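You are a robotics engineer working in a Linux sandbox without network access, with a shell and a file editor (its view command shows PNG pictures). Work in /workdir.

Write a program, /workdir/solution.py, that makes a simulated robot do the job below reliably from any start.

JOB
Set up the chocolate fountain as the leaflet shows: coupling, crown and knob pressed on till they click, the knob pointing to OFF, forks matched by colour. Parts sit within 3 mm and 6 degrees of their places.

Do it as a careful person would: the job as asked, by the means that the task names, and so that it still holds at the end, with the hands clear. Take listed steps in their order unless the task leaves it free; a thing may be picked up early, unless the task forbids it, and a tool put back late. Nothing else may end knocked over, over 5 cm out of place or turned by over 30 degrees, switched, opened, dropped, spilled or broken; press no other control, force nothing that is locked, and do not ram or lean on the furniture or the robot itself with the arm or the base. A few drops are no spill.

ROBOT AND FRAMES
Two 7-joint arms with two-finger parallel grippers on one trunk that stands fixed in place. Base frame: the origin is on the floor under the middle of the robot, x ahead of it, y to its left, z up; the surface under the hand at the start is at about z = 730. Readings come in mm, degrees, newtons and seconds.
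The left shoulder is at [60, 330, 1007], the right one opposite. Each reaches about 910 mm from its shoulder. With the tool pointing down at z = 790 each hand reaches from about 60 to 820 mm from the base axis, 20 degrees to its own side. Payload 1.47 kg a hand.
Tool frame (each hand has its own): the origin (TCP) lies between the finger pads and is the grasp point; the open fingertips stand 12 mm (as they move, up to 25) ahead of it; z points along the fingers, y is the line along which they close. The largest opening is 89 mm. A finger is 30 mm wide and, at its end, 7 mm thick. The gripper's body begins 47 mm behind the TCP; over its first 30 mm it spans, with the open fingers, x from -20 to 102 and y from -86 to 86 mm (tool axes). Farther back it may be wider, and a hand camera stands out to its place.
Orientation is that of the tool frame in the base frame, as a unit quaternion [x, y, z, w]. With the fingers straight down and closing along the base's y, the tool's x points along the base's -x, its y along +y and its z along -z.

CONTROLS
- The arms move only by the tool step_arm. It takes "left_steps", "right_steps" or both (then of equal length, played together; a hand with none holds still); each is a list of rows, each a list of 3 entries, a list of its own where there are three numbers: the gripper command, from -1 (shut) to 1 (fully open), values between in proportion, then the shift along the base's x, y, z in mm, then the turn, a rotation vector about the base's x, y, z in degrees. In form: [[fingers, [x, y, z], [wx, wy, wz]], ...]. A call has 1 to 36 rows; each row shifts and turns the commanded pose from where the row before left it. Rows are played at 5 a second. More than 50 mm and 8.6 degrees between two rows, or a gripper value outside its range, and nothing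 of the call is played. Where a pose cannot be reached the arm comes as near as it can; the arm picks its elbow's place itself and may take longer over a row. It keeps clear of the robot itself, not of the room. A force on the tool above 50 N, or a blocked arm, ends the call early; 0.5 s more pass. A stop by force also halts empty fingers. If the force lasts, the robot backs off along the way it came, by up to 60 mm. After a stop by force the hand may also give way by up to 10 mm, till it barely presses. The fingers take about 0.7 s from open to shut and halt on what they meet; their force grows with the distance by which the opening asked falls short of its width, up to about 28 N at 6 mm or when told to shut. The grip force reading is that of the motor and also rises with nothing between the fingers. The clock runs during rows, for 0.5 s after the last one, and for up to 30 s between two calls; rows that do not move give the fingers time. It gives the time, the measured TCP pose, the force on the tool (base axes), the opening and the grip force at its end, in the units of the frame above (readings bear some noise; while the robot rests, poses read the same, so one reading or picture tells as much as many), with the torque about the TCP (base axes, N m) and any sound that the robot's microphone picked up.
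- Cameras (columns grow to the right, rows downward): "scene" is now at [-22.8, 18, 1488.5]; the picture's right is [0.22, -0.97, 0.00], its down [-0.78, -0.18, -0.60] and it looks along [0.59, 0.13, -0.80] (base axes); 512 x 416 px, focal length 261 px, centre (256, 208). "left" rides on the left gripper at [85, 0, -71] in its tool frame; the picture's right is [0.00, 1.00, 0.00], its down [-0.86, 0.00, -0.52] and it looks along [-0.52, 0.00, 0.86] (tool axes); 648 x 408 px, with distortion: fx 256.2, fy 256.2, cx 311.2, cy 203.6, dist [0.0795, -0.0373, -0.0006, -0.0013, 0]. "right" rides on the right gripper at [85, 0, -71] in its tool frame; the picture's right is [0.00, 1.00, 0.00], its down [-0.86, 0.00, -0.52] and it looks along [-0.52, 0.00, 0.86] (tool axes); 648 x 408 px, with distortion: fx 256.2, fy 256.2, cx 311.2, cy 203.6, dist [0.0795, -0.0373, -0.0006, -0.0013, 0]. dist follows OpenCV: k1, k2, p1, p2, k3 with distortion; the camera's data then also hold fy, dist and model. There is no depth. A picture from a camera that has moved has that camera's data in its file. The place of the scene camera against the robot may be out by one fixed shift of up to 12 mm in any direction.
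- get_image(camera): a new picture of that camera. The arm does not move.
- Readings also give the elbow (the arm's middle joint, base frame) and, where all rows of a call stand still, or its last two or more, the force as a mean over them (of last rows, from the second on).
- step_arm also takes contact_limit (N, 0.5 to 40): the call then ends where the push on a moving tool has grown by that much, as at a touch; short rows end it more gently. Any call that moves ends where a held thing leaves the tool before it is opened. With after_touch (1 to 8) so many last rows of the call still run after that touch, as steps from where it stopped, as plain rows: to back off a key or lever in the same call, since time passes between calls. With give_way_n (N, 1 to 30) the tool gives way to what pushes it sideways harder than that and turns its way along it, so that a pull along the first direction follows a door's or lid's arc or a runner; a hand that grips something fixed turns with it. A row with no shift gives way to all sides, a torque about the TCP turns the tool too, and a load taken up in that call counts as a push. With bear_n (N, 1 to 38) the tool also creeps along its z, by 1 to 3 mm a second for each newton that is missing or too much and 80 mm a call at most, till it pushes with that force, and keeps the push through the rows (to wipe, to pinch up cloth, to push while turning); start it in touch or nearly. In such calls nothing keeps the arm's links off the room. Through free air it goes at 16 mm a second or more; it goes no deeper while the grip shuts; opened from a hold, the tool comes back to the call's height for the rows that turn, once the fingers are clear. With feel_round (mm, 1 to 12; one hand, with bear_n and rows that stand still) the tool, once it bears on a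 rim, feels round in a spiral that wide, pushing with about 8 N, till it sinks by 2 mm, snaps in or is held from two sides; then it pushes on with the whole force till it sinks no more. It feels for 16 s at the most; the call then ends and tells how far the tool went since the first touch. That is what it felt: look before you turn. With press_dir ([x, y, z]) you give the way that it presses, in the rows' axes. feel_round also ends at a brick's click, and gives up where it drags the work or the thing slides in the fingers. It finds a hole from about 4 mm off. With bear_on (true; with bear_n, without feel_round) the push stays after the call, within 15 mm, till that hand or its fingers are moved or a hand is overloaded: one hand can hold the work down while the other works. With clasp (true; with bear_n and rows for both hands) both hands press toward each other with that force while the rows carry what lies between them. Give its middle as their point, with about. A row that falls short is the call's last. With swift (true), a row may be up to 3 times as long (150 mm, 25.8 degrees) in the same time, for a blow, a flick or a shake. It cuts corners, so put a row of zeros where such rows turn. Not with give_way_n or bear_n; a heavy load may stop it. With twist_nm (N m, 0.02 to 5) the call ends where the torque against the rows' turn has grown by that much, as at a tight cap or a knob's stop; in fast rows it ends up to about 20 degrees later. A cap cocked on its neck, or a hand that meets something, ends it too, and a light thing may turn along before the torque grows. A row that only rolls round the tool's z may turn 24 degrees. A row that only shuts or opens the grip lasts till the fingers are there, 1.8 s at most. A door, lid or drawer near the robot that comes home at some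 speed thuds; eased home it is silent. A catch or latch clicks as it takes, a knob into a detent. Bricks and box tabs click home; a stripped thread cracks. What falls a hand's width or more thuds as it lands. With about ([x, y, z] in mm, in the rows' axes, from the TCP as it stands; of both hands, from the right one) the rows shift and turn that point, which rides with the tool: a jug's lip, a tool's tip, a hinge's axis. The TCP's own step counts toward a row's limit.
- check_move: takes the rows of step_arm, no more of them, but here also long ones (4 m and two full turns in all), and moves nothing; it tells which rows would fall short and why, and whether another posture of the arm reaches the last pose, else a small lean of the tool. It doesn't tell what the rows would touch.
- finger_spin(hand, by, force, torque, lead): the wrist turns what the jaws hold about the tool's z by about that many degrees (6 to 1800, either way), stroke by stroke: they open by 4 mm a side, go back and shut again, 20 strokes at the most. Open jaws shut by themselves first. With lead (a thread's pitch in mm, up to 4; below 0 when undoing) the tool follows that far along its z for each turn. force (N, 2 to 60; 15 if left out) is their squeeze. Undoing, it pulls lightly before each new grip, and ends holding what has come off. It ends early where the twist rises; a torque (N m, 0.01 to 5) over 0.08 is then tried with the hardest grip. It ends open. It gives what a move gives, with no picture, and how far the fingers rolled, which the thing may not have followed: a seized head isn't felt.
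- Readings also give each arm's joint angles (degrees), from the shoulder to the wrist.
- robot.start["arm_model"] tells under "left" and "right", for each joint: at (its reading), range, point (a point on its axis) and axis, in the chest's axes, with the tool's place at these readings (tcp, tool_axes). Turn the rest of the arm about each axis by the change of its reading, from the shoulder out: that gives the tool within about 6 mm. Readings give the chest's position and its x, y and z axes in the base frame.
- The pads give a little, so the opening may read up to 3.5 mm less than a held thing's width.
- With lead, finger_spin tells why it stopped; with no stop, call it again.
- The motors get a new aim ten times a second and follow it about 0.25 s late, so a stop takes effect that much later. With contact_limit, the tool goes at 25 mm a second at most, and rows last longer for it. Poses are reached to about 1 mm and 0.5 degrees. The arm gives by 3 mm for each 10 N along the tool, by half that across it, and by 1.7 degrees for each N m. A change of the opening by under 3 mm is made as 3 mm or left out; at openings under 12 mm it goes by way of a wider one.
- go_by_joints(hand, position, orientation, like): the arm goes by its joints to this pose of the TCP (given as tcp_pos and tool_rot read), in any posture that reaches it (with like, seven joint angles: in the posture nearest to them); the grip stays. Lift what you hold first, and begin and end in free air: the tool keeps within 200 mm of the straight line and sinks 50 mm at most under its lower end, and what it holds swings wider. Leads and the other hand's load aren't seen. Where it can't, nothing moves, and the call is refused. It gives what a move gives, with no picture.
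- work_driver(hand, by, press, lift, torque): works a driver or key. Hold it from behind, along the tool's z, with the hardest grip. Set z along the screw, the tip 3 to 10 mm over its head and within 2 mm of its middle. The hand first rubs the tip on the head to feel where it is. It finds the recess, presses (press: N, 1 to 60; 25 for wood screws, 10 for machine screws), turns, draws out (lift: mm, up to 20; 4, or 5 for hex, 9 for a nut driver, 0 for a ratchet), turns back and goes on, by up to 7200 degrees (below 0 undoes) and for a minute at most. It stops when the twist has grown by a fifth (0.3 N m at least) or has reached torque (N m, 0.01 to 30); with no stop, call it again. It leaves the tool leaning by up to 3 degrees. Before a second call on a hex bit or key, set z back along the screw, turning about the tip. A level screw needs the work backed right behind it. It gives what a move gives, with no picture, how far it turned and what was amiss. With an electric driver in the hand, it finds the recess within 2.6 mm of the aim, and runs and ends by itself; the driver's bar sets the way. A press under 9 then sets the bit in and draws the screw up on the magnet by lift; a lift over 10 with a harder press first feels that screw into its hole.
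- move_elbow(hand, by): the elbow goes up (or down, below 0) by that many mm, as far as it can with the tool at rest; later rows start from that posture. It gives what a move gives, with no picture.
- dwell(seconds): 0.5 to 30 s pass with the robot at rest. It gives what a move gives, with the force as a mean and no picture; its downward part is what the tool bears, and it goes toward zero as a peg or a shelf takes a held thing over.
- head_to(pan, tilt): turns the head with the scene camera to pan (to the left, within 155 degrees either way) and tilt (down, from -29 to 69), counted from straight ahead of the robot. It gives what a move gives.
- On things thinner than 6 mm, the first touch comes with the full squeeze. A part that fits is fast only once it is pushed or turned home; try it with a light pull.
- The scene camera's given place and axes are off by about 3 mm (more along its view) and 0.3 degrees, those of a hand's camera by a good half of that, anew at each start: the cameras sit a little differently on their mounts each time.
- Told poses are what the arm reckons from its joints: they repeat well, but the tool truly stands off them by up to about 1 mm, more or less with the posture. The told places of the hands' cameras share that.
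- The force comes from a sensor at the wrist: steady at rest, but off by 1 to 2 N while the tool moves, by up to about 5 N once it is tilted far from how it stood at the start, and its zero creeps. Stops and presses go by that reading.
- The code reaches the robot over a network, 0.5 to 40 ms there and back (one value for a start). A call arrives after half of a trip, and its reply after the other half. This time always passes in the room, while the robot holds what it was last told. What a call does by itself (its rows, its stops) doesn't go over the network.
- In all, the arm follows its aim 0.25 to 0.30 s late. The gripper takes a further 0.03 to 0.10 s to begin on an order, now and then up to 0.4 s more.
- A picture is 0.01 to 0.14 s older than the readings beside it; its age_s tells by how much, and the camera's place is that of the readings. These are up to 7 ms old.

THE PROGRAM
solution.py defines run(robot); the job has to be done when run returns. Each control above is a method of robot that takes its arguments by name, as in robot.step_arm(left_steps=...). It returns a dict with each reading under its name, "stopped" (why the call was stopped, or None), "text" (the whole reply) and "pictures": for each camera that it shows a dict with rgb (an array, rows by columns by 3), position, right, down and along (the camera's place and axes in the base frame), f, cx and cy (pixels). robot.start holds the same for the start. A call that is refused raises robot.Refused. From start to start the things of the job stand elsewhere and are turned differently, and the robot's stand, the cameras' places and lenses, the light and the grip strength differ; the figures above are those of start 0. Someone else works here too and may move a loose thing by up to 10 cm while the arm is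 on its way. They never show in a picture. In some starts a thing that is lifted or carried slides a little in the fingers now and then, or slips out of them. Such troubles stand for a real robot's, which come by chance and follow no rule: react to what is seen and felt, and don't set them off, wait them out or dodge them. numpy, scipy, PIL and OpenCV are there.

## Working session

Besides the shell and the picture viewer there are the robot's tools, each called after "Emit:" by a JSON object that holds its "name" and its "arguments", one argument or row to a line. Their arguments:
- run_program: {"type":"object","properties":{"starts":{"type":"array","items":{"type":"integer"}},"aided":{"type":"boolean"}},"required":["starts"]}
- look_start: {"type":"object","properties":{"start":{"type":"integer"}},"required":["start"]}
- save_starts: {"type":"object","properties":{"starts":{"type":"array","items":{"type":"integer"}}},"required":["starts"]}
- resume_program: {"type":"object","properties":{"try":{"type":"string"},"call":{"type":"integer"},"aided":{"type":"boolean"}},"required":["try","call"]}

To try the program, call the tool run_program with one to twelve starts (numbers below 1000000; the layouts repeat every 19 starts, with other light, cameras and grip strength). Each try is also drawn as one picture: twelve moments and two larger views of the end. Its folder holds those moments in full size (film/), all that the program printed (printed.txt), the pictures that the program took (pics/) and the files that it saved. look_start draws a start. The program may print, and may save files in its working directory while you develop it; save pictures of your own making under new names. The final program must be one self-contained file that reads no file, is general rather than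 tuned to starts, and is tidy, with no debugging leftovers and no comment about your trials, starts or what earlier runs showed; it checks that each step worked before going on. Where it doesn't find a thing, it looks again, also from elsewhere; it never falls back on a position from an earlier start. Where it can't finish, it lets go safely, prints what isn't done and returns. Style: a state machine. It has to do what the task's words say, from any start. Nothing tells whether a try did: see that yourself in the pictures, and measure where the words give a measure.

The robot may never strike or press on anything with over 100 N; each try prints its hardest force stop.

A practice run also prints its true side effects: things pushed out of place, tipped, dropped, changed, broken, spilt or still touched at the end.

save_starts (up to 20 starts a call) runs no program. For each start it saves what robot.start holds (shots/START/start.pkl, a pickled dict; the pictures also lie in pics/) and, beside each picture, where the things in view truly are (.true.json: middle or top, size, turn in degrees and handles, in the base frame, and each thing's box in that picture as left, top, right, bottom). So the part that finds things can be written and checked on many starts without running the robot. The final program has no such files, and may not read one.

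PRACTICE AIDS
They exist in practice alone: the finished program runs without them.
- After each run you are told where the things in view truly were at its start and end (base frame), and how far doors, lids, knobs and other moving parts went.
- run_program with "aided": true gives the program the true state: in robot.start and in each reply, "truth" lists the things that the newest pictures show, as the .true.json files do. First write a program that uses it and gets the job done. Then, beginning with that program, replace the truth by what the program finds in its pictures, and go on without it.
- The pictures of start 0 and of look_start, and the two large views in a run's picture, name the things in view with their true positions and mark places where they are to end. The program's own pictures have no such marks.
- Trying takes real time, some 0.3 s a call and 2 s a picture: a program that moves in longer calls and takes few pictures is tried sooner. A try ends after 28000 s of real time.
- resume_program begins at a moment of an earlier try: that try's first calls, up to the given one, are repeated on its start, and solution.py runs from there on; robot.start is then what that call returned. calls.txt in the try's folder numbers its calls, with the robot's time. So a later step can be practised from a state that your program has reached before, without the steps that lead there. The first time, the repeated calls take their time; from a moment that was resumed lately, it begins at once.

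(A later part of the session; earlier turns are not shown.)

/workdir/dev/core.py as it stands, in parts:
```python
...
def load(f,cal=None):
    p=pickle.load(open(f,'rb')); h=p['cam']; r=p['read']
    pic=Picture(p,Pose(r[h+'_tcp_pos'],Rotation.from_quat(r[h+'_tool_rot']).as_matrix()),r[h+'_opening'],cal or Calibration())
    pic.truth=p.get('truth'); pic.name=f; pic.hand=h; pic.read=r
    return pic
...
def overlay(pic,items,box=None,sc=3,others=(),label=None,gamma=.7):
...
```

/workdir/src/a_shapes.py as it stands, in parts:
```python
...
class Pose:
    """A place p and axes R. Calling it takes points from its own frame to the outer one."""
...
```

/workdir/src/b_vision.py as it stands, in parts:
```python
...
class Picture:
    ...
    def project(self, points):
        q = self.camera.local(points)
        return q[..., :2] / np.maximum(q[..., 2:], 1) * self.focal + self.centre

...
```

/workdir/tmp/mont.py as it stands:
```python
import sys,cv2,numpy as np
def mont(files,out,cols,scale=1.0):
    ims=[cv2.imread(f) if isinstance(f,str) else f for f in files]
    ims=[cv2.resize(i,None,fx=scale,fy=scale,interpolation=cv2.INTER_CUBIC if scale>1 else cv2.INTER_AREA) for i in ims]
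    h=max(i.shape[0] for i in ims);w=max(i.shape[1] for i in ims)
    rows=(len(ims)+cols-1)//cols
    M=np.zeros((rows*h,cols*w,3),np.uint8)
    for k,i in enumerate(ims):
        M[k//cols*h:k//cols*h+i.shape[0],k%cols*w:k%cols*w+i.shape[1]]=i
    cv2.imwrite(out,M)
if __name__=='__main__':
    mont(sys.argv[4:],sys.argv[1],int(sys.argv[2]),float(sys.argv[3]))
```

```bash
cd /workdir; cat src/c_table.py; cat dev/core.py dev/tfind.py dev/tparts.py dev/ttable.py; cat tmp/lib1.py
```

```text
# ---------------------------------------------------------------- what stands on the table

class Table:
    """What is known of the table: its bare wood, the base, the boards and the parts."""

    AREA = ((150, -750), (1000, 850))
    SURE, LIKELY = 0.4, 0.15

    def __init__(self):
        self.parts = parts_of_leaflet()
        self.base, self.boards, self.leaflet = None, [], []
        low, high = self.AREA
        x, y = np.meshgrid(np.arange(low[0], high[0], GRID), np.arange(low[1], high[1], GRID), indexing="ij")
        self.grid = np.dstack([x, y, np.full(x.shape, TABLE)])
        self.wood = np.ones(x.shape, bool)

    def fixtures(self):
        return [(BASE, self.base), *self.boards]

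    def things(self, without=None):
        """Shapes and poses of all that is known, except one part."""
        return self.fixtures() + [(part.shape, part.pose) for part in self.parts if part.pose and part is not without]

    def floor(self, places):
        """The level of the table, board or base plate under each place."""
        levels = np.full(places.shape[:-1], TABLE)
        for shape, pose in self.fixtures():
            slab = shape.members[0][0]
            over = np.all(np.abs(pose.local(places) - slab.middle)[..., :2] < slab.half[:2], axis=-1)
            levels[over] = TABLE + slab.high[2]
        return levels

    def find_fixtures(self, pictures):
        """Finds the base and the boards, and where there is wood; tells whether all were found."""
        rating, self.base = find_base(pictures)
        if rating < 0.3:
            return False
        self.boards = []
        for shape in (FORK_BOARD, TIER_BOARD):
            apart = [(rating, pose) for rating, pose in find_board(shape, pictures, self.AREA)
                     if all(np.linalg.norm(pose.p - other.p) > 220 for _, other in self.fixtures())]
            if not apart or apart[0][0] < 0.3:
                return False
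            self.boards.append((shape, apart[0][1]))
        bare = (plan_view(pictures, "wood", self.grid + 5 * UP)[0] < 0.5).astype(np.uint8)
        self.wood = cv2.morphologyEx(bare, cv2.MORPH_OPEN, np.ones((int(125 / GRID) | 1,) * 2)) == 0
        return True

    def vacant(self, part, ground, window):
        """Where on a window of the grid the part has room."""
        room = 0.6 * part.shape.radius
        vacant = box_sum(~self.wood, room)[window] == 0
        vacant &= BASE.members[0][0].distance(self.base.local(ground)) > room
        for other in self.parts:
            if other.pose and other is not part and "fork" not in other.name:
                points = other.pose(other.shape.middle + np.outer([-0.3, 0, 0.3], UP * other.shape.height))
                away = np.linalg.norm(ground[..., None, :2] - points[:, :2], axis=-1).min(-1)
                vacant &= away > min(other.shape.radius, 60) + room
        return vacant

    def search(self, part, pictures, around=None, radius=0):
        """The rating and pose of the best match for a part, anywhere or within a radius."""
        window = (slice(None), slice(None))
        if around is not None:
            first, last = ((np.clip(around[:2] + by, *self.AREA) - self.AREA[0]) / GRID for by in (-radius, radius))
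            window = tuple(slice(int(a), int(b) + 2) for a, b in zip(first, last))
        ground = self.grid[window].copy()
        ground[..., 2] = self.floor(ground)
        vacant = self.vacant(part, ground, window)
        best = (0.0, None)
        for tilts in ([0], part.shape.lying_tilts, [180]):
            if best[0] < self.SURE or part.name == "coupling":
                matches = [self.match(part, guess, pictures) for guess in guesses_for(part, tilts, pictures, ground, vacant, 3)]
                best = max([best, *matches], key=lambda match: match[0])
        return best

    def match(self, part, guess, pictures, thorough=False):
        """The rating and pose of the part as it best fits the pictures near a guess."""
        middle = guess(part.shape.middle)
        others = [(shape, pose) for shape, pose in self.things(part)
                  if np.linalg.norm(pose(shape.middle) - middle) < shape.reach + 150 and shape is not TIER_BOARD]
        pictures = [picture for picture in pictures if picture.shows(guess(part.shape.skin[0][::20])).mean() > 0.4]
        pictures = sorted(pictures, key=lambda picture: np.linalg.norm(picture.eye - middle))[:3]
        levels = np.unique(self.floor(middle + corners(*[[-1, 0, 1]] * 2, [0]) * part.shape.radius))
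        rating, pose = settle(part, guess, pictures, others, levels, thorough and len(levels) > 1)
        return rating * (0.5 + 0.5 * surround_support(part.shape, pose, pictures)), pose

    def find_parts(self, pictures):
        """Looks for the parts whose place isn't known, the plainest to see first."""
        order = ("basin", "raspberries", "marshmallows", "tier", "fork", "knob", "auger", "crown", "tower", "coupling")
        for part in (part for word in order for part in self.parts if word in part.name and not part.pose):
            rating, pose = self.search(part, pictures)
            part.pose, part.rating = pose if rating > self.LIKELY else None, rating


# loads the source modules into one namespace, plus dev helpers
import os,pickle,sys,glob,json,time
_d=os.path.dirname(os.path.abspath(__file__))
for _f in sorted(glob.glob(_d+'/../src/*.py')): exec(compile(open(_f).read(),_f,'exec'))
sys.path.insert(0,_d+'/../tmp'); from mont import mont
np.set_printoptions(suppress=True,precision=2,linewidth=170)
def load(f,cal=None):
    p=pickle.load(open(f,'rb')); h=p['cam']; r=p['read']
    pic=Picture(p,Pose(r[h+'_tcp_pos'],Rotation.from_quat(r[h+'_tool_rot']).as_matrix()),r[h+'_opening'],cal or Calibration())
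    pic.truth=p.get('truth'); pic.name=f; pic.hand=h; pic.read=r
    return pic
def survey_dir(s): return f'{_d}/../runs/00{6 if s<12 else 7}_start{s}'
def overlay(pic,items,box=None,sc=3,others=(),label=None,gamma=.7):
    uvs=[pic.outline(s,p,others)[1] for s,p in items]; uv=np.vstack(uvs) if uvs else np.zeros((0,2))
    if box is None:
        c=pic.project(items[0][1](items[0][0].middle)); r=items[0][0].reach*256/np.linalg.norm(pic.eye-items[0][1].p)*1.25+6
        box=(c[0]-r,c[1]-r,c[0]+r,c[1]+r); sc=sc*100/r/2
    x0,y0,x1,y1=box
    M=np.array([[sc,0,-x0*sc],[0,sc,-y0*sc]])
    im=cv2.warpAffine(pic.rgb[:,:,::-1],M,(int(round((x1-x0)*sc)),int(round((y1-y0)*sc))),flags=cv2.INTER_CUBIC)
    im=np.ascontiguousarray((255*(np.clip(im,0,255)/255.)**gamma).astype(np.uint8))
    for k,uv in enumerate(uvs):
      for u in uv: cv2.circle(im,(int((u[0]-x0)*sc*8),int((u[1]-y0)*sc*8)),7,[(255,0,255),(0,255,0),(255,255,0)][k%3],-1,cv2.LINE_AA,3)
    if label: cv2.putText(im,label,(3,14),0,.45,(0,255,255),1)
    return im
from core import *
CAL=pickle.load(open('cals.pkl','rb'))
def survey(s): return [load(f'{survey_dir(s)}/sv{i}{h}.pkl',Calibration(*CAL[s,h])) for i in range(4) for h in('left','right')]
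def alltruth(ps):
    T={}
    for p in ps:
        for t in p.truth: T[t['name'],tuple(t['centre'])]=t
    return list(T.values())
AREA=((200,-700),(950,800))
if __name__=='__main__':
  for s in map(int,sys.argv[1:]):
    ps=survey(s); T=alltruth(ps); t0=time.time()
    r,b=find_base(ps); tb=[t for t in T if t['name']=='fountain base'][0]
    print(s,'base %.2f'%r,b(BASE.middle)[:2]-tb['centre'][:2],round(heading(b.R[:,0])-90-tb['yaw'],1),end=' ')
    for sh in (TIER_BOARD,FORK_BOARD):
        g=find_board(sh,ps,AREA); o=[]
        for r,p in g:
            if all(np.linalg.norm(p.p-q.p)>5 for _,q in o): o.append((r,p))
        print('|',*['%.2f (%.0f %.0f %.1f)'%(r,*p.p[:2],heading(p.R[:,0])) for r,p in o[:3]],end=' ')
    print([t['centre'][:2] for t in T if t['name']=='fondue fork'][:1],round(time.time()-t0,1))
from tfind import *
NAME={'knob':'control knob','coupling':'drive coupling','basin':'fountain basin','auger':'fountain auger','tower':'fountain tower','crown':'fountain crown','raspberries':'cup of raspberries','marshmallows':'cup of marshmallows'}
def true_of(part,T):
    if 'fork' in part.name:
        F=sorted([t for t in T if t['name']=='fondue fork'],key=lambda t:t['centre'][1]); k=['green','red','blue','yellow'].index(part.name.split()[0])
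        return F[k] if len(F)==4 else None
    return ([t for t in T if t['name']==NAME.get(part.name,part.name)]+[None])[0]
def fixtures(s,ps):
    f=f'fix{s}.pkl'
    if not os.path.exists(f):
        b=find_base(ps)[1]; fb=find_board(FORK_BOARD,ps,AREA)[0][1]; tb=[p for r,p in find_board(TIER_BOARD,ps,AREA) if np.linalg.norm(p.p-fb.p)>200 and np.linalg.norm(p.p-b.p)>200][0]
        pickle.dump([(p.p,p.R) for p in (b,fb,tb)],open(f,'wb'))
    return [(sh,Pose(*p)) for sh,p in zip((BASE,FORK_BOARD,TIER_BOARD),pickle.load(open(f,'rb')))]
LYING=[yaw(a)@pitch(90) for a in range(0,360,15)]
if __name__=='__main__':
  for s in map(int,sys.argv[1:]):
    ps=survey(s); T=alltruth(ps); fx=fixtures(s,ps); t0=time.time()
    def floor(P):
        z=np.full(len(P),TABLE)
        for sh,p in fx: 
            b=sh.members[0][0]; z=np.where(b.distance(p.local(P*[1,1,0]+UP*(TABLE+5)))<0,TABLE+b.high[2],z)
        return z
    line_=f'{s} '
    ground=np.stack(np.meshgrid(np.arange(200,950,3.),np.arange(-700,800,3.),[0.],indexing='ij'),-1)[:,:,0]; ground[...,2]=floor(ground.reshape(-1,3)).reshape(ground.shape[:2])
    for part in parts_of_leaflet():
        t=true_of(part,T); t1=time.time()
        if t is None: continue
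        turns=part.shape.lying_tilts if t['tilt']>60 else [0]
        G=guesses_for(part,turns,ps,ground,True,4); res=[]
        for g in G:
            c=g(part.shape.middle); vs=[p for p in ps if p.shows(c[None])[0]]
            if not vs: continue
            lv=sorted(set(floor(c+corners([-1,0,1],[-1,0,1],[0])*part.shape.radius)))
            r,p=settle(part,g,vs,fx[:2],lv,False); sur=surround_support(part.shape,p,vs)
            res.append((r,sur,np.linalg.norm((p(part.shape.middle)-t['centre'])[:2]),p))
        good=[x for x in res if x[2]<8]; bad=[x for x in res if x[2]>=8]
        g=max(good,key=lambda x:x[0],default=(0,0,99,Pose())); b=max(bad,key=lambda x:x[0]*(.5+x[1]/2),default=(0,0,0))
        line_+='%s %.2f/%.1f|%.2f/%.1f%s '%(part.name[:3],g[0],g[1],b[0],b[1],(' e%.0f t%.0f/%d'%(g[2],g[3].tilt,t['tilt']) if g[2]>3.5 or abs(g[3].tilt-t['tilt'])>6 else '')+(' XX' if b[0]*(.5+b[1]/2)>g[0]*(.5+g[1]/2) else ''))
    print(line_.replace('0.','.'),round(time.time()-t0))
from tparts import *
for s in map(int,sys.argv[1:]):
    ps=survey(s); T=alltruth(ps); t0=time.time(); tb=Table(); ok=tb.find_fixtures(ps); t1=time.time(); tb.find_parts(ps); o=f'{s} {ok} '
    for part in tb.parts:
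        t=true_of(part,T)
        if t is None: continue
        if part.pose is None: o+=f'{part.name[:3]} NONE{part.rating:.2f} '; continue
        e=np.linalg.norm((part.pose(part.shape.middle)-t['centre'])[:2])
        o+='%s %.2f%s '%(part.name[:3],part.rating,(' e%.0f t%.0f/%d'%(e,part.pose.tilt,t['tilt']) if e>3.5 or abs(part.pose.tilt-t['tilt'])>8 else '')+(' XX' if e>8 else ''))
    print(o.replace('0.','.'),round(t1-t0),round(time.time()-t1))
import numpy as np, cv2, pickle, time
from scipy.spatial.transform import Rotation as Rot
CAM=np.array([85,0,-71.])
def Rz(a): return Rot.from_euler('z',a,degrees=True).as_matrix()
def Ry(a): return Rot.from_euler('y',a,degrees=True).as_matrix()
def Rx(a): return Rot.from_euler('x',a,degrees=True).as_matrix()
def tool(az,tilt=0):
    # camera side toward az, fingers leaning toward az by tilt
    return Rz(az)@Ry(-tilt)@np.diag([1.,-1,-1])
SH={'left':np.array([60,330,1007.]),'right':np.array([60,-330,1007.])}
class B:
    verbose=True
    def __init__(s,robot):
        s.r=robot; s.last=robot.start; s.g={'left':1.,'right':1.}; s.n=0
        s.cmd={h:s.pose(h) for h in s.g}
    def pose(s,h):
        return np.array(s.last[h+'_tcp_pos']),Rot.from_quat(s.last[h+'_tool_rot']).as_matrix()
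    def extra(s):
        return [l for l in s.last['text'].split('\n') if not l.startswith(('left_','right_','time','chest','head','left joints','right joints'))]
    def rep(s,h,tag=''):
        p,R=s.cmd[h]; p1,R1=s.pose(h)
        if s.verbose: print(f"{s.last['time']:.1f}",tag,h,np.round(p,1),'err',np.round(p1-p,1),np.round(Rot.from_matrix(R1@R.T).as_rotvec(degrees=True),1),s.last['stopped'],np.round(s.last[h+'_joint angles']).astype(int).tolist(),'F',s.last[h+'_wrist_force'],'op',s.last[h+'_opening'],s.last[h+'_gripper_force'],s.extra())
    def move(s,h,p=None,R=None,step=45,hold=0,**k):
        p0,R0=s.pose(h)
        if R is None: R=s.cmd[h][1]
        if p is None: p=s.cmd[h][0]
        p=np.array(p,float)
        d=p-p0; w=Rot.from_matrix(R@R0.T).as_rotvec(degrees=True)
        n=int(max(1,np.ceil(np.linalg.norm(d)/step),np.ceil(np.linalg.norm(w)/8)))
        rows=[[s.g[h],list(map(float,d/n)),list(map(float,w/n))]]*n+[[s.g[h],[0,0,0],[0,0,0]]]*hold
        while rows:
            s.last=s.r.step_arm(**{h+'_steps':rows[:36]},**k); rows=rows[36:]
        s.cmd[h]=(p,R); s.rep(h)
        if s.last['stopped'] or np.linalg.norm(s.pose(h)[0]-p)>10: s.cmd[h]=s.pose(h)
        return s.last
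    def by(s,h,d,**k): return s.move(h,s.cmd[h][0]+d,**k)
    def grip(s,h,mm):
        s.g[h]=float(np.clip(mm/44.5-1,-1,1))
        s.last=s.r.step_arm(**{h+'_steps':[[s.g[h],[0,0,0],[0,0,0]]]*2}); s.rep(h,'grip')
    def joints(s,h,p,R,like=None):
        k={} if like is None else dict(like=list(map(float,like)))
        s.last=s.r.go_by_joints(hand=h,position=list(map(float,p)),orientation=Rot.from_matrix(R).as_quat().tolist(),**k)
        s.cmd[h]=(np.array(p,float),R); s.rep(h,'J')
    def snap(s,c,name):
        r=s.r.get_image(camera=c); p=r['pictures'][c]
        pickle.dump(dict(p,cam=c,truth=r.get('truth'),read={k:v for k,v in s.last.items() if k!='pictures'}),open(f'{name}.pkl','wb'))
        return p
    def view(s,h,name,target,dist,elev,az=0,off=8):
        # camera on the az side of the target, looking back at it from the given elevation
        d=-np.array([np.cos(np.radians(elev))*np.cos(np.radians(az)),np.cos(np.radians(elev))*np.sin(np.radians(az)),np.sin(np.radians(elev))])
        R=tool(az,elev-58.8-off)
        s.move(h,np.array(target)-d*dist-R@CAM,R,hold=2); s.snap(h,name)
def tip(o): return 12+np.sqrt(55**2-(o/2-8.98)**2)-42.04
```

View /workdir/start0/pics/000_scene.png

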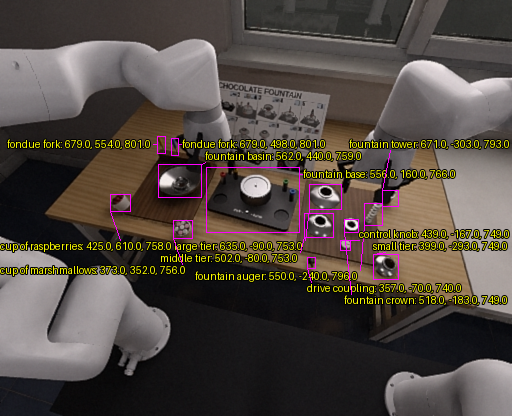

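```bash
cd /workdir; python3 -c "
import pickle,numpy as np
s=pickle.load(open('shots/0/start.pkl','rb'))
print(s.keys())
import json
print(json.dumps(s['arm_model'])[:2500])
print(s['text'][:1500])
"; cat shots/0/pics/*scene*.true.json | head -c 3500; ls runs/005_start19 | head -80; cat runs/005_start19/calls.txt | head
```

```text
dict_keys(['stopped', 'text', 'time', 'left_tcp_pos', 'left_tool_rot', 'left_wrist_force', 'left_ft_torque', 'left_opening', 'left_gripper_force', 'left_joint angles', 'left_elbow', 'right_tcp_pos', 'right_tool_rot', 'right_wrist_force', 'right_ft_torque', 'right_opening', 'right_gripper_force', 'right_joint angles', 'right_elbow', 'chest position', 'chest axes', 'head pan, tilt', 'pictures', 'arm_model'])
{"left": {"at": [76.5, -30.51, -52.37, 126.37, -24.65, 74.78, -144.84], "range": [[-175.0, 175.0], [-116.0, 118.0], [-175.0, 175.0], [-3.0, 181.0], [-175.0, 175.0], [-95.0, 178.0], [-175.0, 175.0]], "point": [[60.0, 330.0, 0.0], [60.0, 330.0, 0.0], [25.3, 474.6, 252.4], [72.2, 457.5, 268.7], [376.1, 283.0, 247.2], [376.1, 283.0, 247.2], [438.4, 239.2, 150.3]], "axis": [[0.0, 0.0, -1.0], [0.9724, 0.2334, 0.0], [0.1185, -0.4936, -0.8616], [0.4344, 0.806, -0.4021], [-0.7893, 0.5557, 0.2613], [0.5758, 0.8176, 0.0006], [-0.0014, 0.0003, 1.0]], "slides": [false, false, false, false, false, false, false], "tcp": [438.6, 239.1, 0.5], "tool_axes": [[-1.0, 0.0, -0.0014], [0.0, 1.0, -0.0003], [0.0014, -0.0003, -1.0]]}, "right": {"at": [83.38, -17.85, -51.27, 120.64, -14.64, 71.31, -141.77], "range": [[-175.0, 175.0], [-116.0, 118.0], [-175.0, 175.0], [-3.0, 181.0], [-175.0, 175.0], [-95.0, 178.0], [-175.0, 175.0]], "point": [[60.0, -330.0, 0.0], [60.0, -330.0, 0.0], [49.6, -419.2, 278.9], [93.9, -392.9, 289.0], [379.7, -192.5, 250.4], [379.7, -192.5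, 250.4], [439.4, -145.4, 153.4]], "axis": [[0.0, 0.0, 1.0], [-0.9933, 0.1154, 0.0], [-0.0354, -0.3045, 0.9518], [-0.5357, 0.8098, 0.2392], [0.7439, 0.5867, -0.3201], [-0.6193, 0.7851, -0.0002], [0.0004, 0.0001, -1.0]], "slides": [false, false, false, false, false, false, false], "tcp": [439.5, -145.4, 3.6], "tool_axes": [[-1.0, -0.0006, -0.0004], [-0.0006, 1.0, 0.0001], [0.0004, 0.0001, -1.0]]}}
time: 0.0
left_tcp_pos: [438.5, 239.4, 1007.3]
left_tool_rot: [0.0, 1.0, 0.0, 0.001]
left_wrist_force: [0.0, 0.0, 0.0]
left_ft_torque: [0.0, 0.0, 0.0]
left_opening: 88.9
left_gripper_force: 0.1
left_joint angles: [76.5, -30.5, -52.4, 126.4, -24.7, 74.8, -144.8]
left_elbow: [72.0, 458.2, 1276.2]
right_tcp_pos: [439.4, -145.3, 1010.7]
right_tool_rot: [-0.001, 1.0, 0.0, 0.0]
right_wrist_force: [0.0, 0.0, 0.0]
right_ft_torque: [0.0, 0.0, 0.0]
right_opening: 88.9
right_gripper_force: 0.0
right_joint angles: [83.4, -17.9, -51.3, 120.6, -14.6, 71.3, -141.8]
right_elbow: [93.9, -393.1, 1296.0]
chest position: [0.0, -0.1, 1007.0]
chest axes: [[1.0, 0.0004, 0.0], [-0.0004, 1.0, 0.0], [0.0, 0.0, 1.0]]
head pan, tilt: [12.8, 53.1]
{"time_s": 0.0, "things": [{"name": "fountain base", "centre": [556.0, 160.0, 766.0], "size": [300.0, 185.0, 72.0], "yaw": -95.0, "tilt": 0, "foot_top_z": [730.0, 802.0], "box": [206, 167, 299, 232]}, {"name": "fountain basin", "centre": [562.0, 440.0, 759.0], "size": [156.0, 156.0, 39.0], "yaw": -90.0, "tilt": 0, "foot_top_z": [740.0, 779.0], "box": [158, 164, 201, 197]}, {"name": "fountain auger", "centre": [550.0, -240.0, 796.0], "size": [22.0, 22.0, 112.0], "yaw": -90.0, "tilt": 0, "foot_top_z": [740.0, 852.0], "box": [364, 203, 382, 225]}, {"name": "fountain tower", "centre": [671.0, -303.0, 793.0], "size": [50.0, 50.0, 125.0], "yaw": -28.0, "tilt": 0, "foot_top_z":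 [730.0, 855.0], "box": [382, 190, 398, 206]}, {"name": "large tier", "centre": [635.0, -90.0, 753.0], "size": [116.0, 116.0, 26.0], "yaw": -90.0, "tilt": 0, "foot_top_z": [740.0, 766.0], "box": [309, 184, 341, 209]}, {"name": "middle tier", "centre": [502.0, -80.0, 753.0], "size": [96.0, 96.0, 26.0], "yaw": -90.0, "tilt": 0, "foot_top_z": [740.0, 766.0], "box": [304, 213, 333, 237]}, {"name": "small tier", "centre": [399.0, -293.0, 749.0], "size": [76.0, 76.0, 26.0], "yaw": -69.0, "tilt": 9, "foot_top_z": [728.0, 770.0], "box": [373, 254, 398, 279]}, {"name": "cup of raspberries", "centre": [425.0, 610.0, 758.0], "size": [55.0, 55.0, 43.0], "yaw": -101.0, "tilt": 19, "foot_top_z": [727.0, 788.0], "box": [110, 194, 130, 211]}, {"name": "cup of marshmallows", "centre": [373.0, 352.0, 756.0], "size": [55.0, 55.0, 43.0], "yaw": -120.0, "tilt": 15, "foot_top_z": [726.0, 787.0], "box": [173, 220, 192, 238]}, {"name": "fondue fork", "centre": [679.0, 442.0, 801.0], "size": [12.0, 12.0, 121.0], "yaw": -90.0, "tilt": 3, "foot_top_z": [740.0, 861.0]}, {"name": "fondue fork", "centre": [679.0, 554.0, 801.0], "size": [12.0, 12.0, 121.0], "yaw": -90.0, "tilt": 3, "foot_top_z": [740.0, 861.0], "box": [157, 136, 165, 153]}, {"name": "fondue fork", "centre": [679.0, 386.0, 801.0], "size": [12.0, 12.0, 121.0], "yaw": -90.0, "tilt": 3, "foot_top_z": [740.0, 861.0]}, {"name": "fondue fork", "centre": [679.0, 498.0, 801.0], "size": [12.0, 12.0, 121.0], "yaw": -90.0, "tilt": 3, "foot_top_z": [740.0, 861.0], "box": [171, 138, 178, 155]}, {"name": "drive coupling", "centre": [357.0, -70.0, 740.0], "size": [21.0, 21.0, 28.0], "yaw": 91.0, "tilt": 90, "foot_top_z": [730.0, 751.0], "box": [307, 257, 315, 268]}, {"name": "fountain crown", "centre": [518.0, -183.0, 749.0], "size": [45.0, 45.0, 18.0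], "yaw": -161.0, "tilt": 0, "foot_top_z": [740.0, 758.0], "box": [344, 219, 358, 232]}, {"name": "control knob", "centre": [439.0, -167.0, 749.0], "size": [29.0, 29.0, 18.0], "yaw": 81.0, "tilt": 0, "foot_top_z": [740.0, 758.0], "box": [340, 240, 350, 250]}]}auger_0.pkl
auger_1.pkl
auger_2.pkl
auger_3.pkl
auger_at.pkl
auger_held.pkl
auger_pre.pkl
calls.txt
coup_0.pkl
coup_1.pkl
coup_2.pkl
coup_3.pkl
coup_at.pkl
coup_held.pkl
coup_pre.pkl
crown_0.pkl
crown_1.pkl
crown_2.pkl
crown_3.pkl
crown_at.pkl
crown_held.pkl
crown_pre.pkl
film
film.png
knob_0.pkl
knob_1.pkl
knob_2.pkl
knob_3.pkl
knob_at.pkl
knob_held.pkl
knob_pre.pkl
large_0.pkl
large_1.pkl
large_2.pkl
large_3.pkl
large_at.pkl
large_held.pkl
large_pre.pkl
middle_0.pkl
middle_1.pkl
middle_2.pkl
middle_3.pkl
middle_at.pkl
middle_held.pkl
middle_pre.pkl
pics
printed.txt
solution.py
tower_0.pkl
tower_1.pkl
tower_2.pkl
tower_3.pkl
tower_at.pkl
tower_held.pkl
tower_pre.pkl
1 3.4 s go_by_joints
2 7.1 s go_by_joints
3 11.4 s step_arm
4 13.2 s step_arm
5 14.5 s step_arm
6 15.5 s step_arm
7 15.5 s get_image
8 16.9 s step_arm
9 16.9 s get_image
10 18.0 s step_arm
```

```bash
cd /workdir; cat tmp/pm.py; cd runs/005_start19; python3 ../../tmp/pm.py /workdir/tmp/a.png 3 0.7 knob_held.pkl coup_held.pkl auger_held.pkl tower_held.pkl large_held.pkl crown_held.pkl
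```

```text
import sys,pickle,cv2,numpy as np
sys.path.insert(0,'/workdir/tmp')
from mont import mont
out,cols,scale=sys.argv[1],int(sys.argv[2]),float(sys.argv[3])
ims=[]
for f in sys.argv[4:]:
    p=pickle.load(open(f,'rb')); im=p['rgb'][:,:,::-1]
    pass
    im=np.ascontiguousarray(im); cv2.putText(im,f.split('/')[-1][:-4],(5,im.shape[0]-8),0,.5,(0,255,255),1)
    ims.append(im)
mont(ims,out,cols,scale)
```

View /workdir/tmp/a.png

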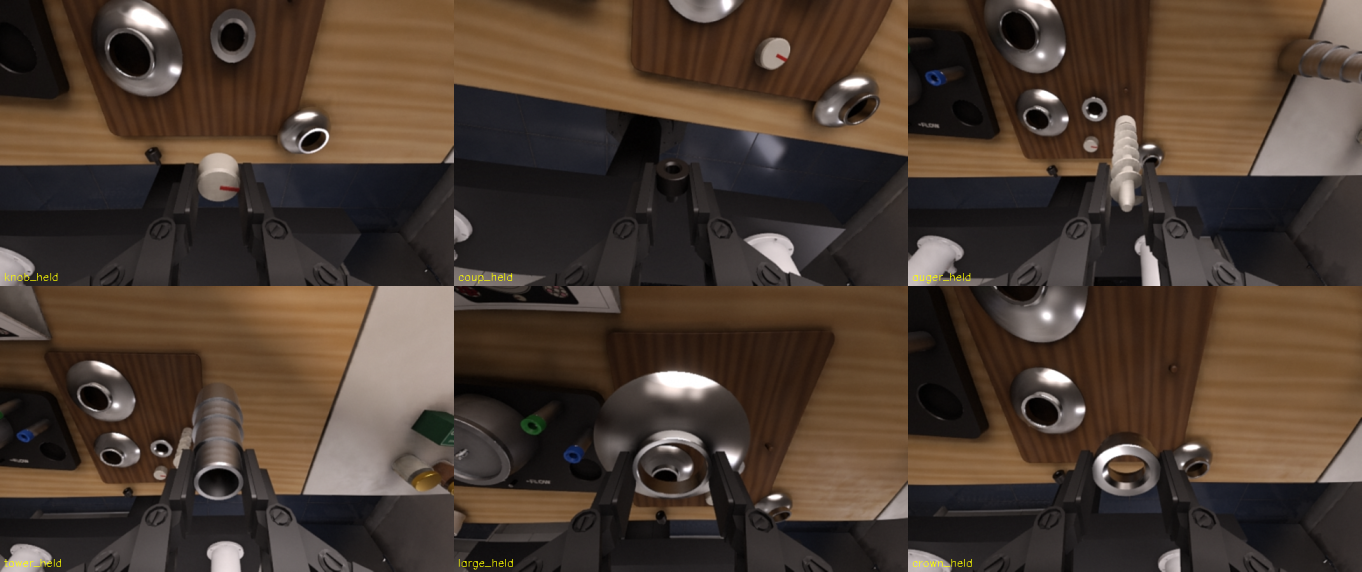

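```bash
cd /workdir; ls runs/004_start19; cat tmp/pc.py; python3 - <<'E'
import sys; sys.path.insert(0,'dev')
from core import *
for f in sorted(glob.glob('runs/004_start19/*.pkl')):
    p=pickle.load(open(f,'rb')); r=p['read']; print(f.split('/')[-1],p['cam'],np.round(p['position']),np.round(p['along'],2),r['left_tcp_pos'],r['right_tcp_pos'],r['left_opening'],r['right_opening'])
E
```

```text
calls.txt
film
film.png
g0.pkl
g1.pkl
g2.pkl
g3.pkl
g4_0.pkl
g4_25.pkl
g4_55.pkl
g4_89.pkl
g5.pkl
g6.pkl
o0left.pkl
o0right.pkl
o1left.pkl
o1right.pkl
pics
printed.txt
sc.pkl
self_0.pkl
self_25.pkl
self_55.pkl
self_89.pkl
solution.py
import sys,pickle,cv2,numpy as np
sys.path.insert(0,'/workdir/tmp')
from mont import mont
out,cols,scale=sys.argv[1],int(sys.argv[2]),float(sys.argv[3])
x0,y0,x1,y1=map(int,sys.argv[4].split(','))
ims=[]
for f in sys.argv[5:]:
    p=pickle.load(open(f,'rb')); im=p['rgb'][y0:y1,x0:x1,::-1]
    im=(255*(im/255.)**.7).astype(np.uint8)
    im=cv2.resize(im,None,fx=scale,fy=scale,interpolation=cv2.INTER_CUBIC); cv2.putText(im,f.split('/')[-1][:-4],(5,im.shape[0]-8),0,.5,(0,255,255),1)
    ims.append(im)
mont(ims,out,cols,1)
g0.pkl right [ 500. -195. 1066.] [-0.    0.98 -0.19] [499.7, 119.8, 1029.9] [500.5, -99.5, 1009.3] 88.9 88.9
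g1.pkl right [ 499. -200. 1128.] [-0.    0.99 -0.11] [499.7, 119.8, 1029.8] [500.1, -99.2, 1079.5] 88.9 88.9
g2.pkl right [ 500. -130. 1018.] [-0.    0.99 -0.11] [499.7, 119.8, 1029.8] [500.1, -29.2, 969.4] 88.9 88.9
g3.pkl right [ 501. -195. 1066.] [-0.    0.98 -0.19] [499.7, 119.5, 1030.0] [500.8, -99.3, 1009.5] 88.9 88.9
g4_0.pkl right [ 500. -120. 1017.] [ 0.    0.99 -0.11] [499.8, 119.5, 1030.0] [500.2, -19.5, 968.9] 0.0 88.9
g4_25.pkl right [ 500. -120. 1017.] [ 0.    0.99 -0.11] [499.8, 119.5, 1030.0] [500.2, -19.5, 968.9] 25.0 88.9
g4_55.pkl right [ 500. -120. 1017.] [ 0.    0.99 -0.11] [499.8, 119.5, 1030.0] [500.2, -19.5, 968.9] 55.0 88.9
g4_89.pkl right [ 499. -120. 1017.] [ 0.    0.99 -0.11] [499.8, 119.5, 1030.0] [500.1, -19.5, 968.9] 88.9 88.9
g5.pkl right [ 499. -120. 1017.] [ 0.    0.99 -0.11] [500.1, 120.1, 1030.0] [500.2, -19.1, 968.9] 0.0 88.9
g6.pkl right [ 499. -160.  968.] [-0.    0.98  0.21] [499.2, 120.1, 1030.0] [500.5, -49.7, 953.5] 0.0 88.9
o0left.pkl left [ 537.  329. 1071.] [-0.52  0.   -0.85] [450.3, 329.5, 999.9] [449.8, -330.1, 999.7] 88.9 88.9
o0right.pkl right [ 534. -330. 1072.] [-0.52 -0.   -0.86] [450.3, 329.5, 999.9] [449.8, -330.1, 999.7] 88.9 88.9
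o1left.pkl left [ 569.  430. 1120.] [-0.11  0.   -0.99] [520.2, 430.7, 1019.8] [450.1, -329.9, 999.8] 88.9 88.9
o1right.pkl right [ 566. -230. 1121.] [-0.11  0.   -0.99] [520.2, 430.6, 1019.7] [519.7, -229.6, 1020.5] 88.9 88.9
sc.pkl scene [ -25.   20. 1487.] [ 0.57  0.15 -0.81] [499.2, 120.1, 1030.0] [500.5, -49.7, 953.5] 0.0 88.9
self_0.pkl left [ 501.  204. 1101.] [ 0.   -0.52 -0.86] [499.8, 119.5, 1030.0] [500.2, -19.5, 968.9] 0.0 88.9
self_25.pkl left [ 501.  204. 1101.] [ 0.   -0.52 -0.86] [499.8, 119.5, 1030.0] [500.2, -19.5, 968.9] 25.0 88.9
self_55.pkl left [ 501.  204. 1101.] [ 0.   -0.52 -0.86] [499.8, 119.5, 1030.0] [500.2, -19.5, 968.9] 55.0 88.9
self_89.pkl left [ 501.  204. 1101.] [ 0.   -0.51 -0.86] [499.8, 119.5, 1030.0] [500.1, -19.5, 968.9] 88.9 88.9
```

```bash
cd /workdir; cat > dev/vgrip.py <<'E'
from core import *
# draws a tool-frame grid (plane y=0 or x=0 of the left tool) over pictures taken by the right camera
ims=[]
for n,plane in (('g0','y'),('g1','y'),('g3','x'),('g2','y')):
    pic=load(f'../runs/004_start19/{n}.pkl'); r=pic.read
    T=Pose(r['left_tcp_pos'],Rotation.from_quat(r['left_tool_rot']).as_matrix())
    plane='y' if abs(T.R[1,1])>.7 else 'x'
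    box=(150,0,480,330); sc=2.0
    im=overlay(pic,[],box,sc,label=n+plane,gamma=.6)
    for a in range(-100,121,20):
        for z in range(-260,21,20):
            q=T([a,0,z] if plane=='y' else [0,a,z]); u=(pic.project(q)-box[:2])*sc
            cv2.circle(im,tuple(map(int,u)),2 if a%100 or z%100 else 4,(0,255,0) if a>=0 else (0,0,255),-1)
    ims.append(im)
mont(ims,'../tmp/a.png',2,1)
E
cd dev; python3 vgrip.py
```

```text
(no output)
```

View /workdir/tmp/a.png

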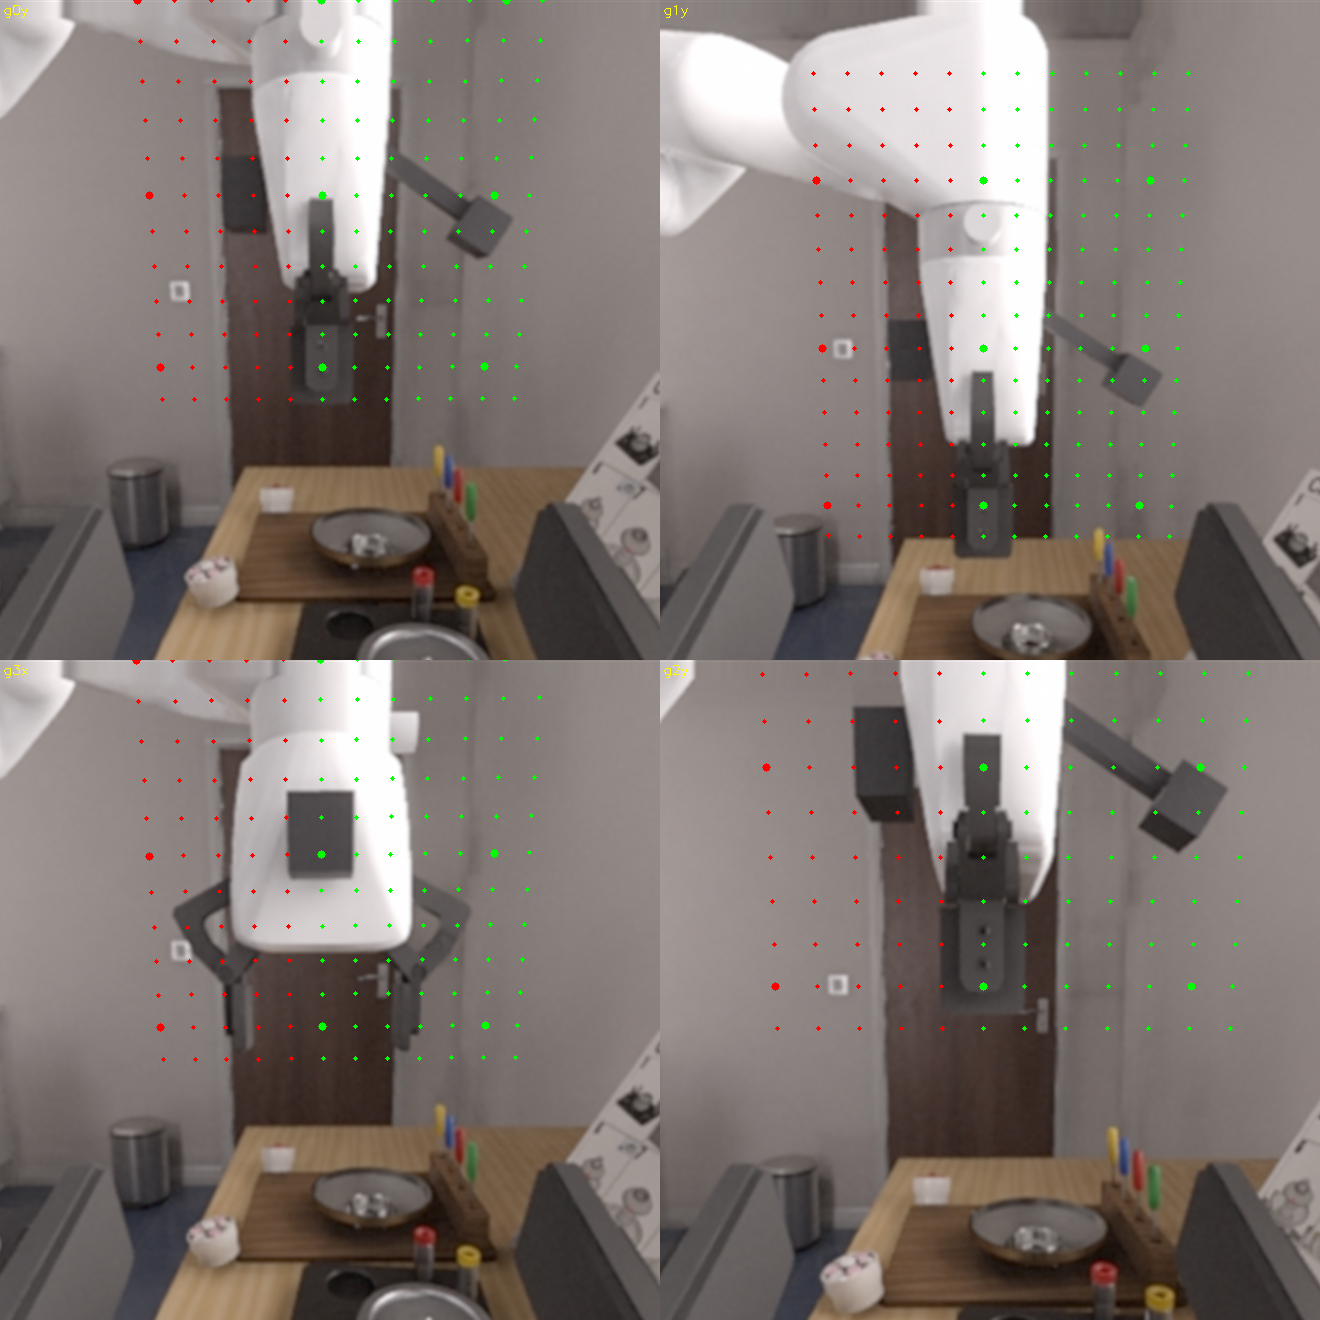

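```bash
cd /workdir; cat runs/00[3457]*/printed.txt | grep -o "\[['\"].*" | sort | uniq -c | sort -rn | cut -c1-420 | head -20; grep -h "grip" runs/005_start19/printed.txt | cut -c1-220 | head -20; ls -la --time-style=full-iso runs/006_start{0,1,2,3,11}/printed.txt runs/006_start0/solution.py; python3 - <<'E'
import pickle
for s in range(0,19,3):
    d=pickle.load(open(f'shots/{s}/start.pkl','rb')); print(d['chest position'],d['chest axes'][0],d['left_tcp_pos'],d['right_tcp_pos'],d['arm_model']['left']['point'][0])
E
```

```text
      1 ['the right wrist leant on something, up to 49 N', 'hardest press of base, trunk or arm so far: 49 N', 'stops so far: 1', 'stopped in row 5 (right hand): the arm was blocked (hand on something outside); the commanded pose is now the measured one']
      1 ['right hand out of reach, approached as far as the arm can: row 4 (row 4: the arm is stretched; short by 12.0 mm and 0.0 degrees)']
      1 ['right hand out of reach, approached as far as the arm can: row 3 (row 3: the arm is stretched; short by 5.0 mm and 0.0 degrees)']
      1 ["stopped in row 3 (right hand): the force on the tool changed by as much as was asked; the commanded pose now lies on the row's line, as far along as the tool got"]
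14.5 grip right [ 671. -303.  950.] err [ 0.  -0.2  0.4] [-0.2  0.   0. ] None [1, 29, 2, 81, -1, 71, 3] F [-0.3, 0.1, 0.2] op 51.9 0.1 []
18.0 grip right [ 671.  -303.   862.5] err [-0.4  0.1  0.4] [-0.2  0.1  0. ] None [1, 33, 2, 89, -1, 58, 4] F [-0.2, 0.0, 0.8] op 31.6 27.9 []
42.7 grip right [ 600.  -520.   862.8] err [ 1.9 -0.5  4.8] [ 0.2 -0.1 -0.1] None [-35, 27, 18, 100, -9, 55, -13] F [0.0, 0.1, 0.3] op 51.9 0.1 []
46.9 grip right [ 550. -240.  950.] err [0.7 0.  0.9] [ 0.  -0.1 -0.2] None [-17, 7, 28, 112, -4, 62, 13] F [-0.3, 0.3, 0.7] op 40.2 0.1 []
50.6 grip right [ 550. -240.  852.] err [ 0.9 -0.3  1.1] [ 0.  -0.1 -0.2] None [-18, 16, 30, 120, -10, 47, 18] F [-0.1, 0.2, 0.9] op 22.2 28.2 []
71.3 grip right [ 550.7 -244.4  865.4] err [-1.2  0.1 -0.4] [-0.1  0.6  0. ] None [-107, -31, 110, 117, 36, 57, -15] F [0.2, 0.1, 0.7] op 40.2 0.2 []
74.7 grip right [ 439. -167.  950.] err [-1.4 -0.3  0.2] [-0.2  0.3 -0.1] None [-54, -31, 68, 128, 32, 68, -2] F [0.3, 0.1, 0.4] op 49.1 0.1 []
78.8 grip right [ 439.  -167.   773.7] err [-1.9 -0.1 -0.8] [-0.1  0.5 -0.1] None [-87, -30, 113, 138, 46, 40, -10] F [0.0, 0.7, 0.6] op 28.5 28.5 []
100.0 grip right [ 439. -167.  774.] err [-1.2 -0.1  0.6] [-0.2  0.3  0. ] None [-125, -12, 150, 141, 13, 30, 14] F [0.0, 0.0, 0.7] op 48.4 0.1 []
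103.5 grip right [ 518. -183.  950.] err [-1.5  0.5  0.6] [-0.2  0.5  0. ] None [-123, -4, 140, 116, 3, 62, 16] F [0.0, 0.0, 0.7] op 64.4 0.0 []
107.6 grip right [ 518.  -183.   773.3] err [-1.6  1.   0.5] [-0.2  0.6  0. ] None [-132, -24, 150, 125, 20, 36, 4] F [-0.4, 0.0, 0.8] op 44.1 27.7 []
128.5 grip right [ 518.  -183.   773.6] err [-1.8  1.   0.6] [-0.3  0.3  0. ] None [-127, -25, 145, 125, 23, 37, 2] F [-0.3, 0.0, 0.7] op 64.7 0.0 []
132.6 grip right [635. -90. 950.] err [-1.1  0.7  1.1] [-0.2  0.3  0. ] None [-133, -36, 144, 76, 21, 75, 11] F [-0.2, 0.1, 0.3] op 71.8 0.0 []
136.7 grip right [635.  -90.  782.8] err [-1.   0.1  1.1] [-0.2  0.3  0. ] None [-134, -47, 149, 87, 27, 55, 7] F [-0.1, 0.0, 0.6] op 52.3 27.9 []
158.1 grip right [635.  -90.  783.1] err [-1.1  0.1  1. ] [-0.3  0.3  0.1] None [-136, -46, 152, 87, 24, 54, 9] F [0.0, 0.0, 0.7] op 72.5 0.0 []
161.9 grip right [502. -80. 950.] err [-1.3 -0.5  1.2] [-0.3  0.3  0.1] None [-118, -10, 145, 110, 6, 63, 25] F [0.1, -0.1, 0.8] op 66.3 0.1 []
166.0 grip right [502.  -80.  783.6] err [-0.9  0.   0.7] [-0.2  0.3  0.1] None [-122, -26, 151, 119, 19, 40, 16] F [-0.1, 0.2, 0.6] op 46.4 27.4 []
187.0 grip right [502.  -80.  783.9] err [-1.5 -0.5  1. ] [-0.1  0.3  0.2] None [-122, -26, 151, 119, 20, 40, 15] F [-0.5, 0.1, 0.8] op 65.9 0.0 []
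191.1 grip right [357. -70. 950.] err [-1.1 -0.7  1.4] [-0.4  0.2 -0. ] None [-109, 15, 152, 133, -8, 61, 38] F [0.1, -0.1, 0.7] op 41.0 0.0 []
195.4 grip right [357.  -70.  757.9] err [-0.9 -0.8  0.8] [-0.4  0.2 -0. ] None [-108, -12, 152, 144, 14, 26, 21] F [0.0, 0.4, 0.5] op 21.1 27.9 []
-rw-r--r-- 1 agent agent    5 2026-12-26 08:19:33.744053070 +0000 runs/006_start0/printed.txt
-rw-r--r-- 1 agent agent 3724 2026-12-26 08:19:03.560977624 +0000 runs/006_start0/solution.py
-rw-r--r-- 1 agent agent    5 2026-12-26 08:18:21.851039271 +0000 runs/006_start1/printed.txt
-rw-r--r-- 1 agent agent    5 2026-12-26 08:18:22.011179400 +0000 runs/006_start11/printed.txt
-rw-r--r-- 1 agent agent    5 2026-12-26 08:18:19.180620752 +0000 runs/006_start2/printed.txt
-rw-r--r-- 1 agent agent    5 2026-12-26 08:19:02.542429086 +0000 runs/006_start3/printed.txt
[0.0, -0.1, 1007.0] [1.0, 0.0004, 0.0] [438.5, 239.4, 1007.3] [439.4, -145.3, 1010.7] [60.0, 330.0, 0.0]
[0.0, 0.0, 1007.0] [1.0, 0.0004, 0.0] [424.3, 185.5, 1065.3] [428.6, -174.6, 1076.5] [60.0, 330.0, 0.0]
[0.0, -0.2, 1006.9] [1.0, 0.0004, 0.0] [425.0, 183.5, 1029.6] [421.9, -188.9, 1066.1] [60.0, 330.0, 0.0]
[-0.1, -0.1, 1007.1] [1.0, 0.0, 0.0] [313.8, 640.1, 1091.1] [383.8, -79.9, 1085.8] [60.0, 330.0, 0.0]
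[-0.1, 0.1, 1006.8] [1.0, 0.0, 0.0] [460.8, 343.4, 1034.3] [383.3, -80.5, 1085.2] [60.0, 330.0, 0.0]
[0.2, -0.2, 1007.1] [1.0, 0.0004, 0.0] [435.7, 155.2, 989.8] [615.5, -225.2, 984.9] [60.0, 330.0, 0.0]
[-0.1, -0.1, 1007.0] [1.0, 0.0, 0.0] [451.2, 309.4, 1018.9] [376.3, -108.4, 1079.3] [60.0, 330.0, 0.0]
```

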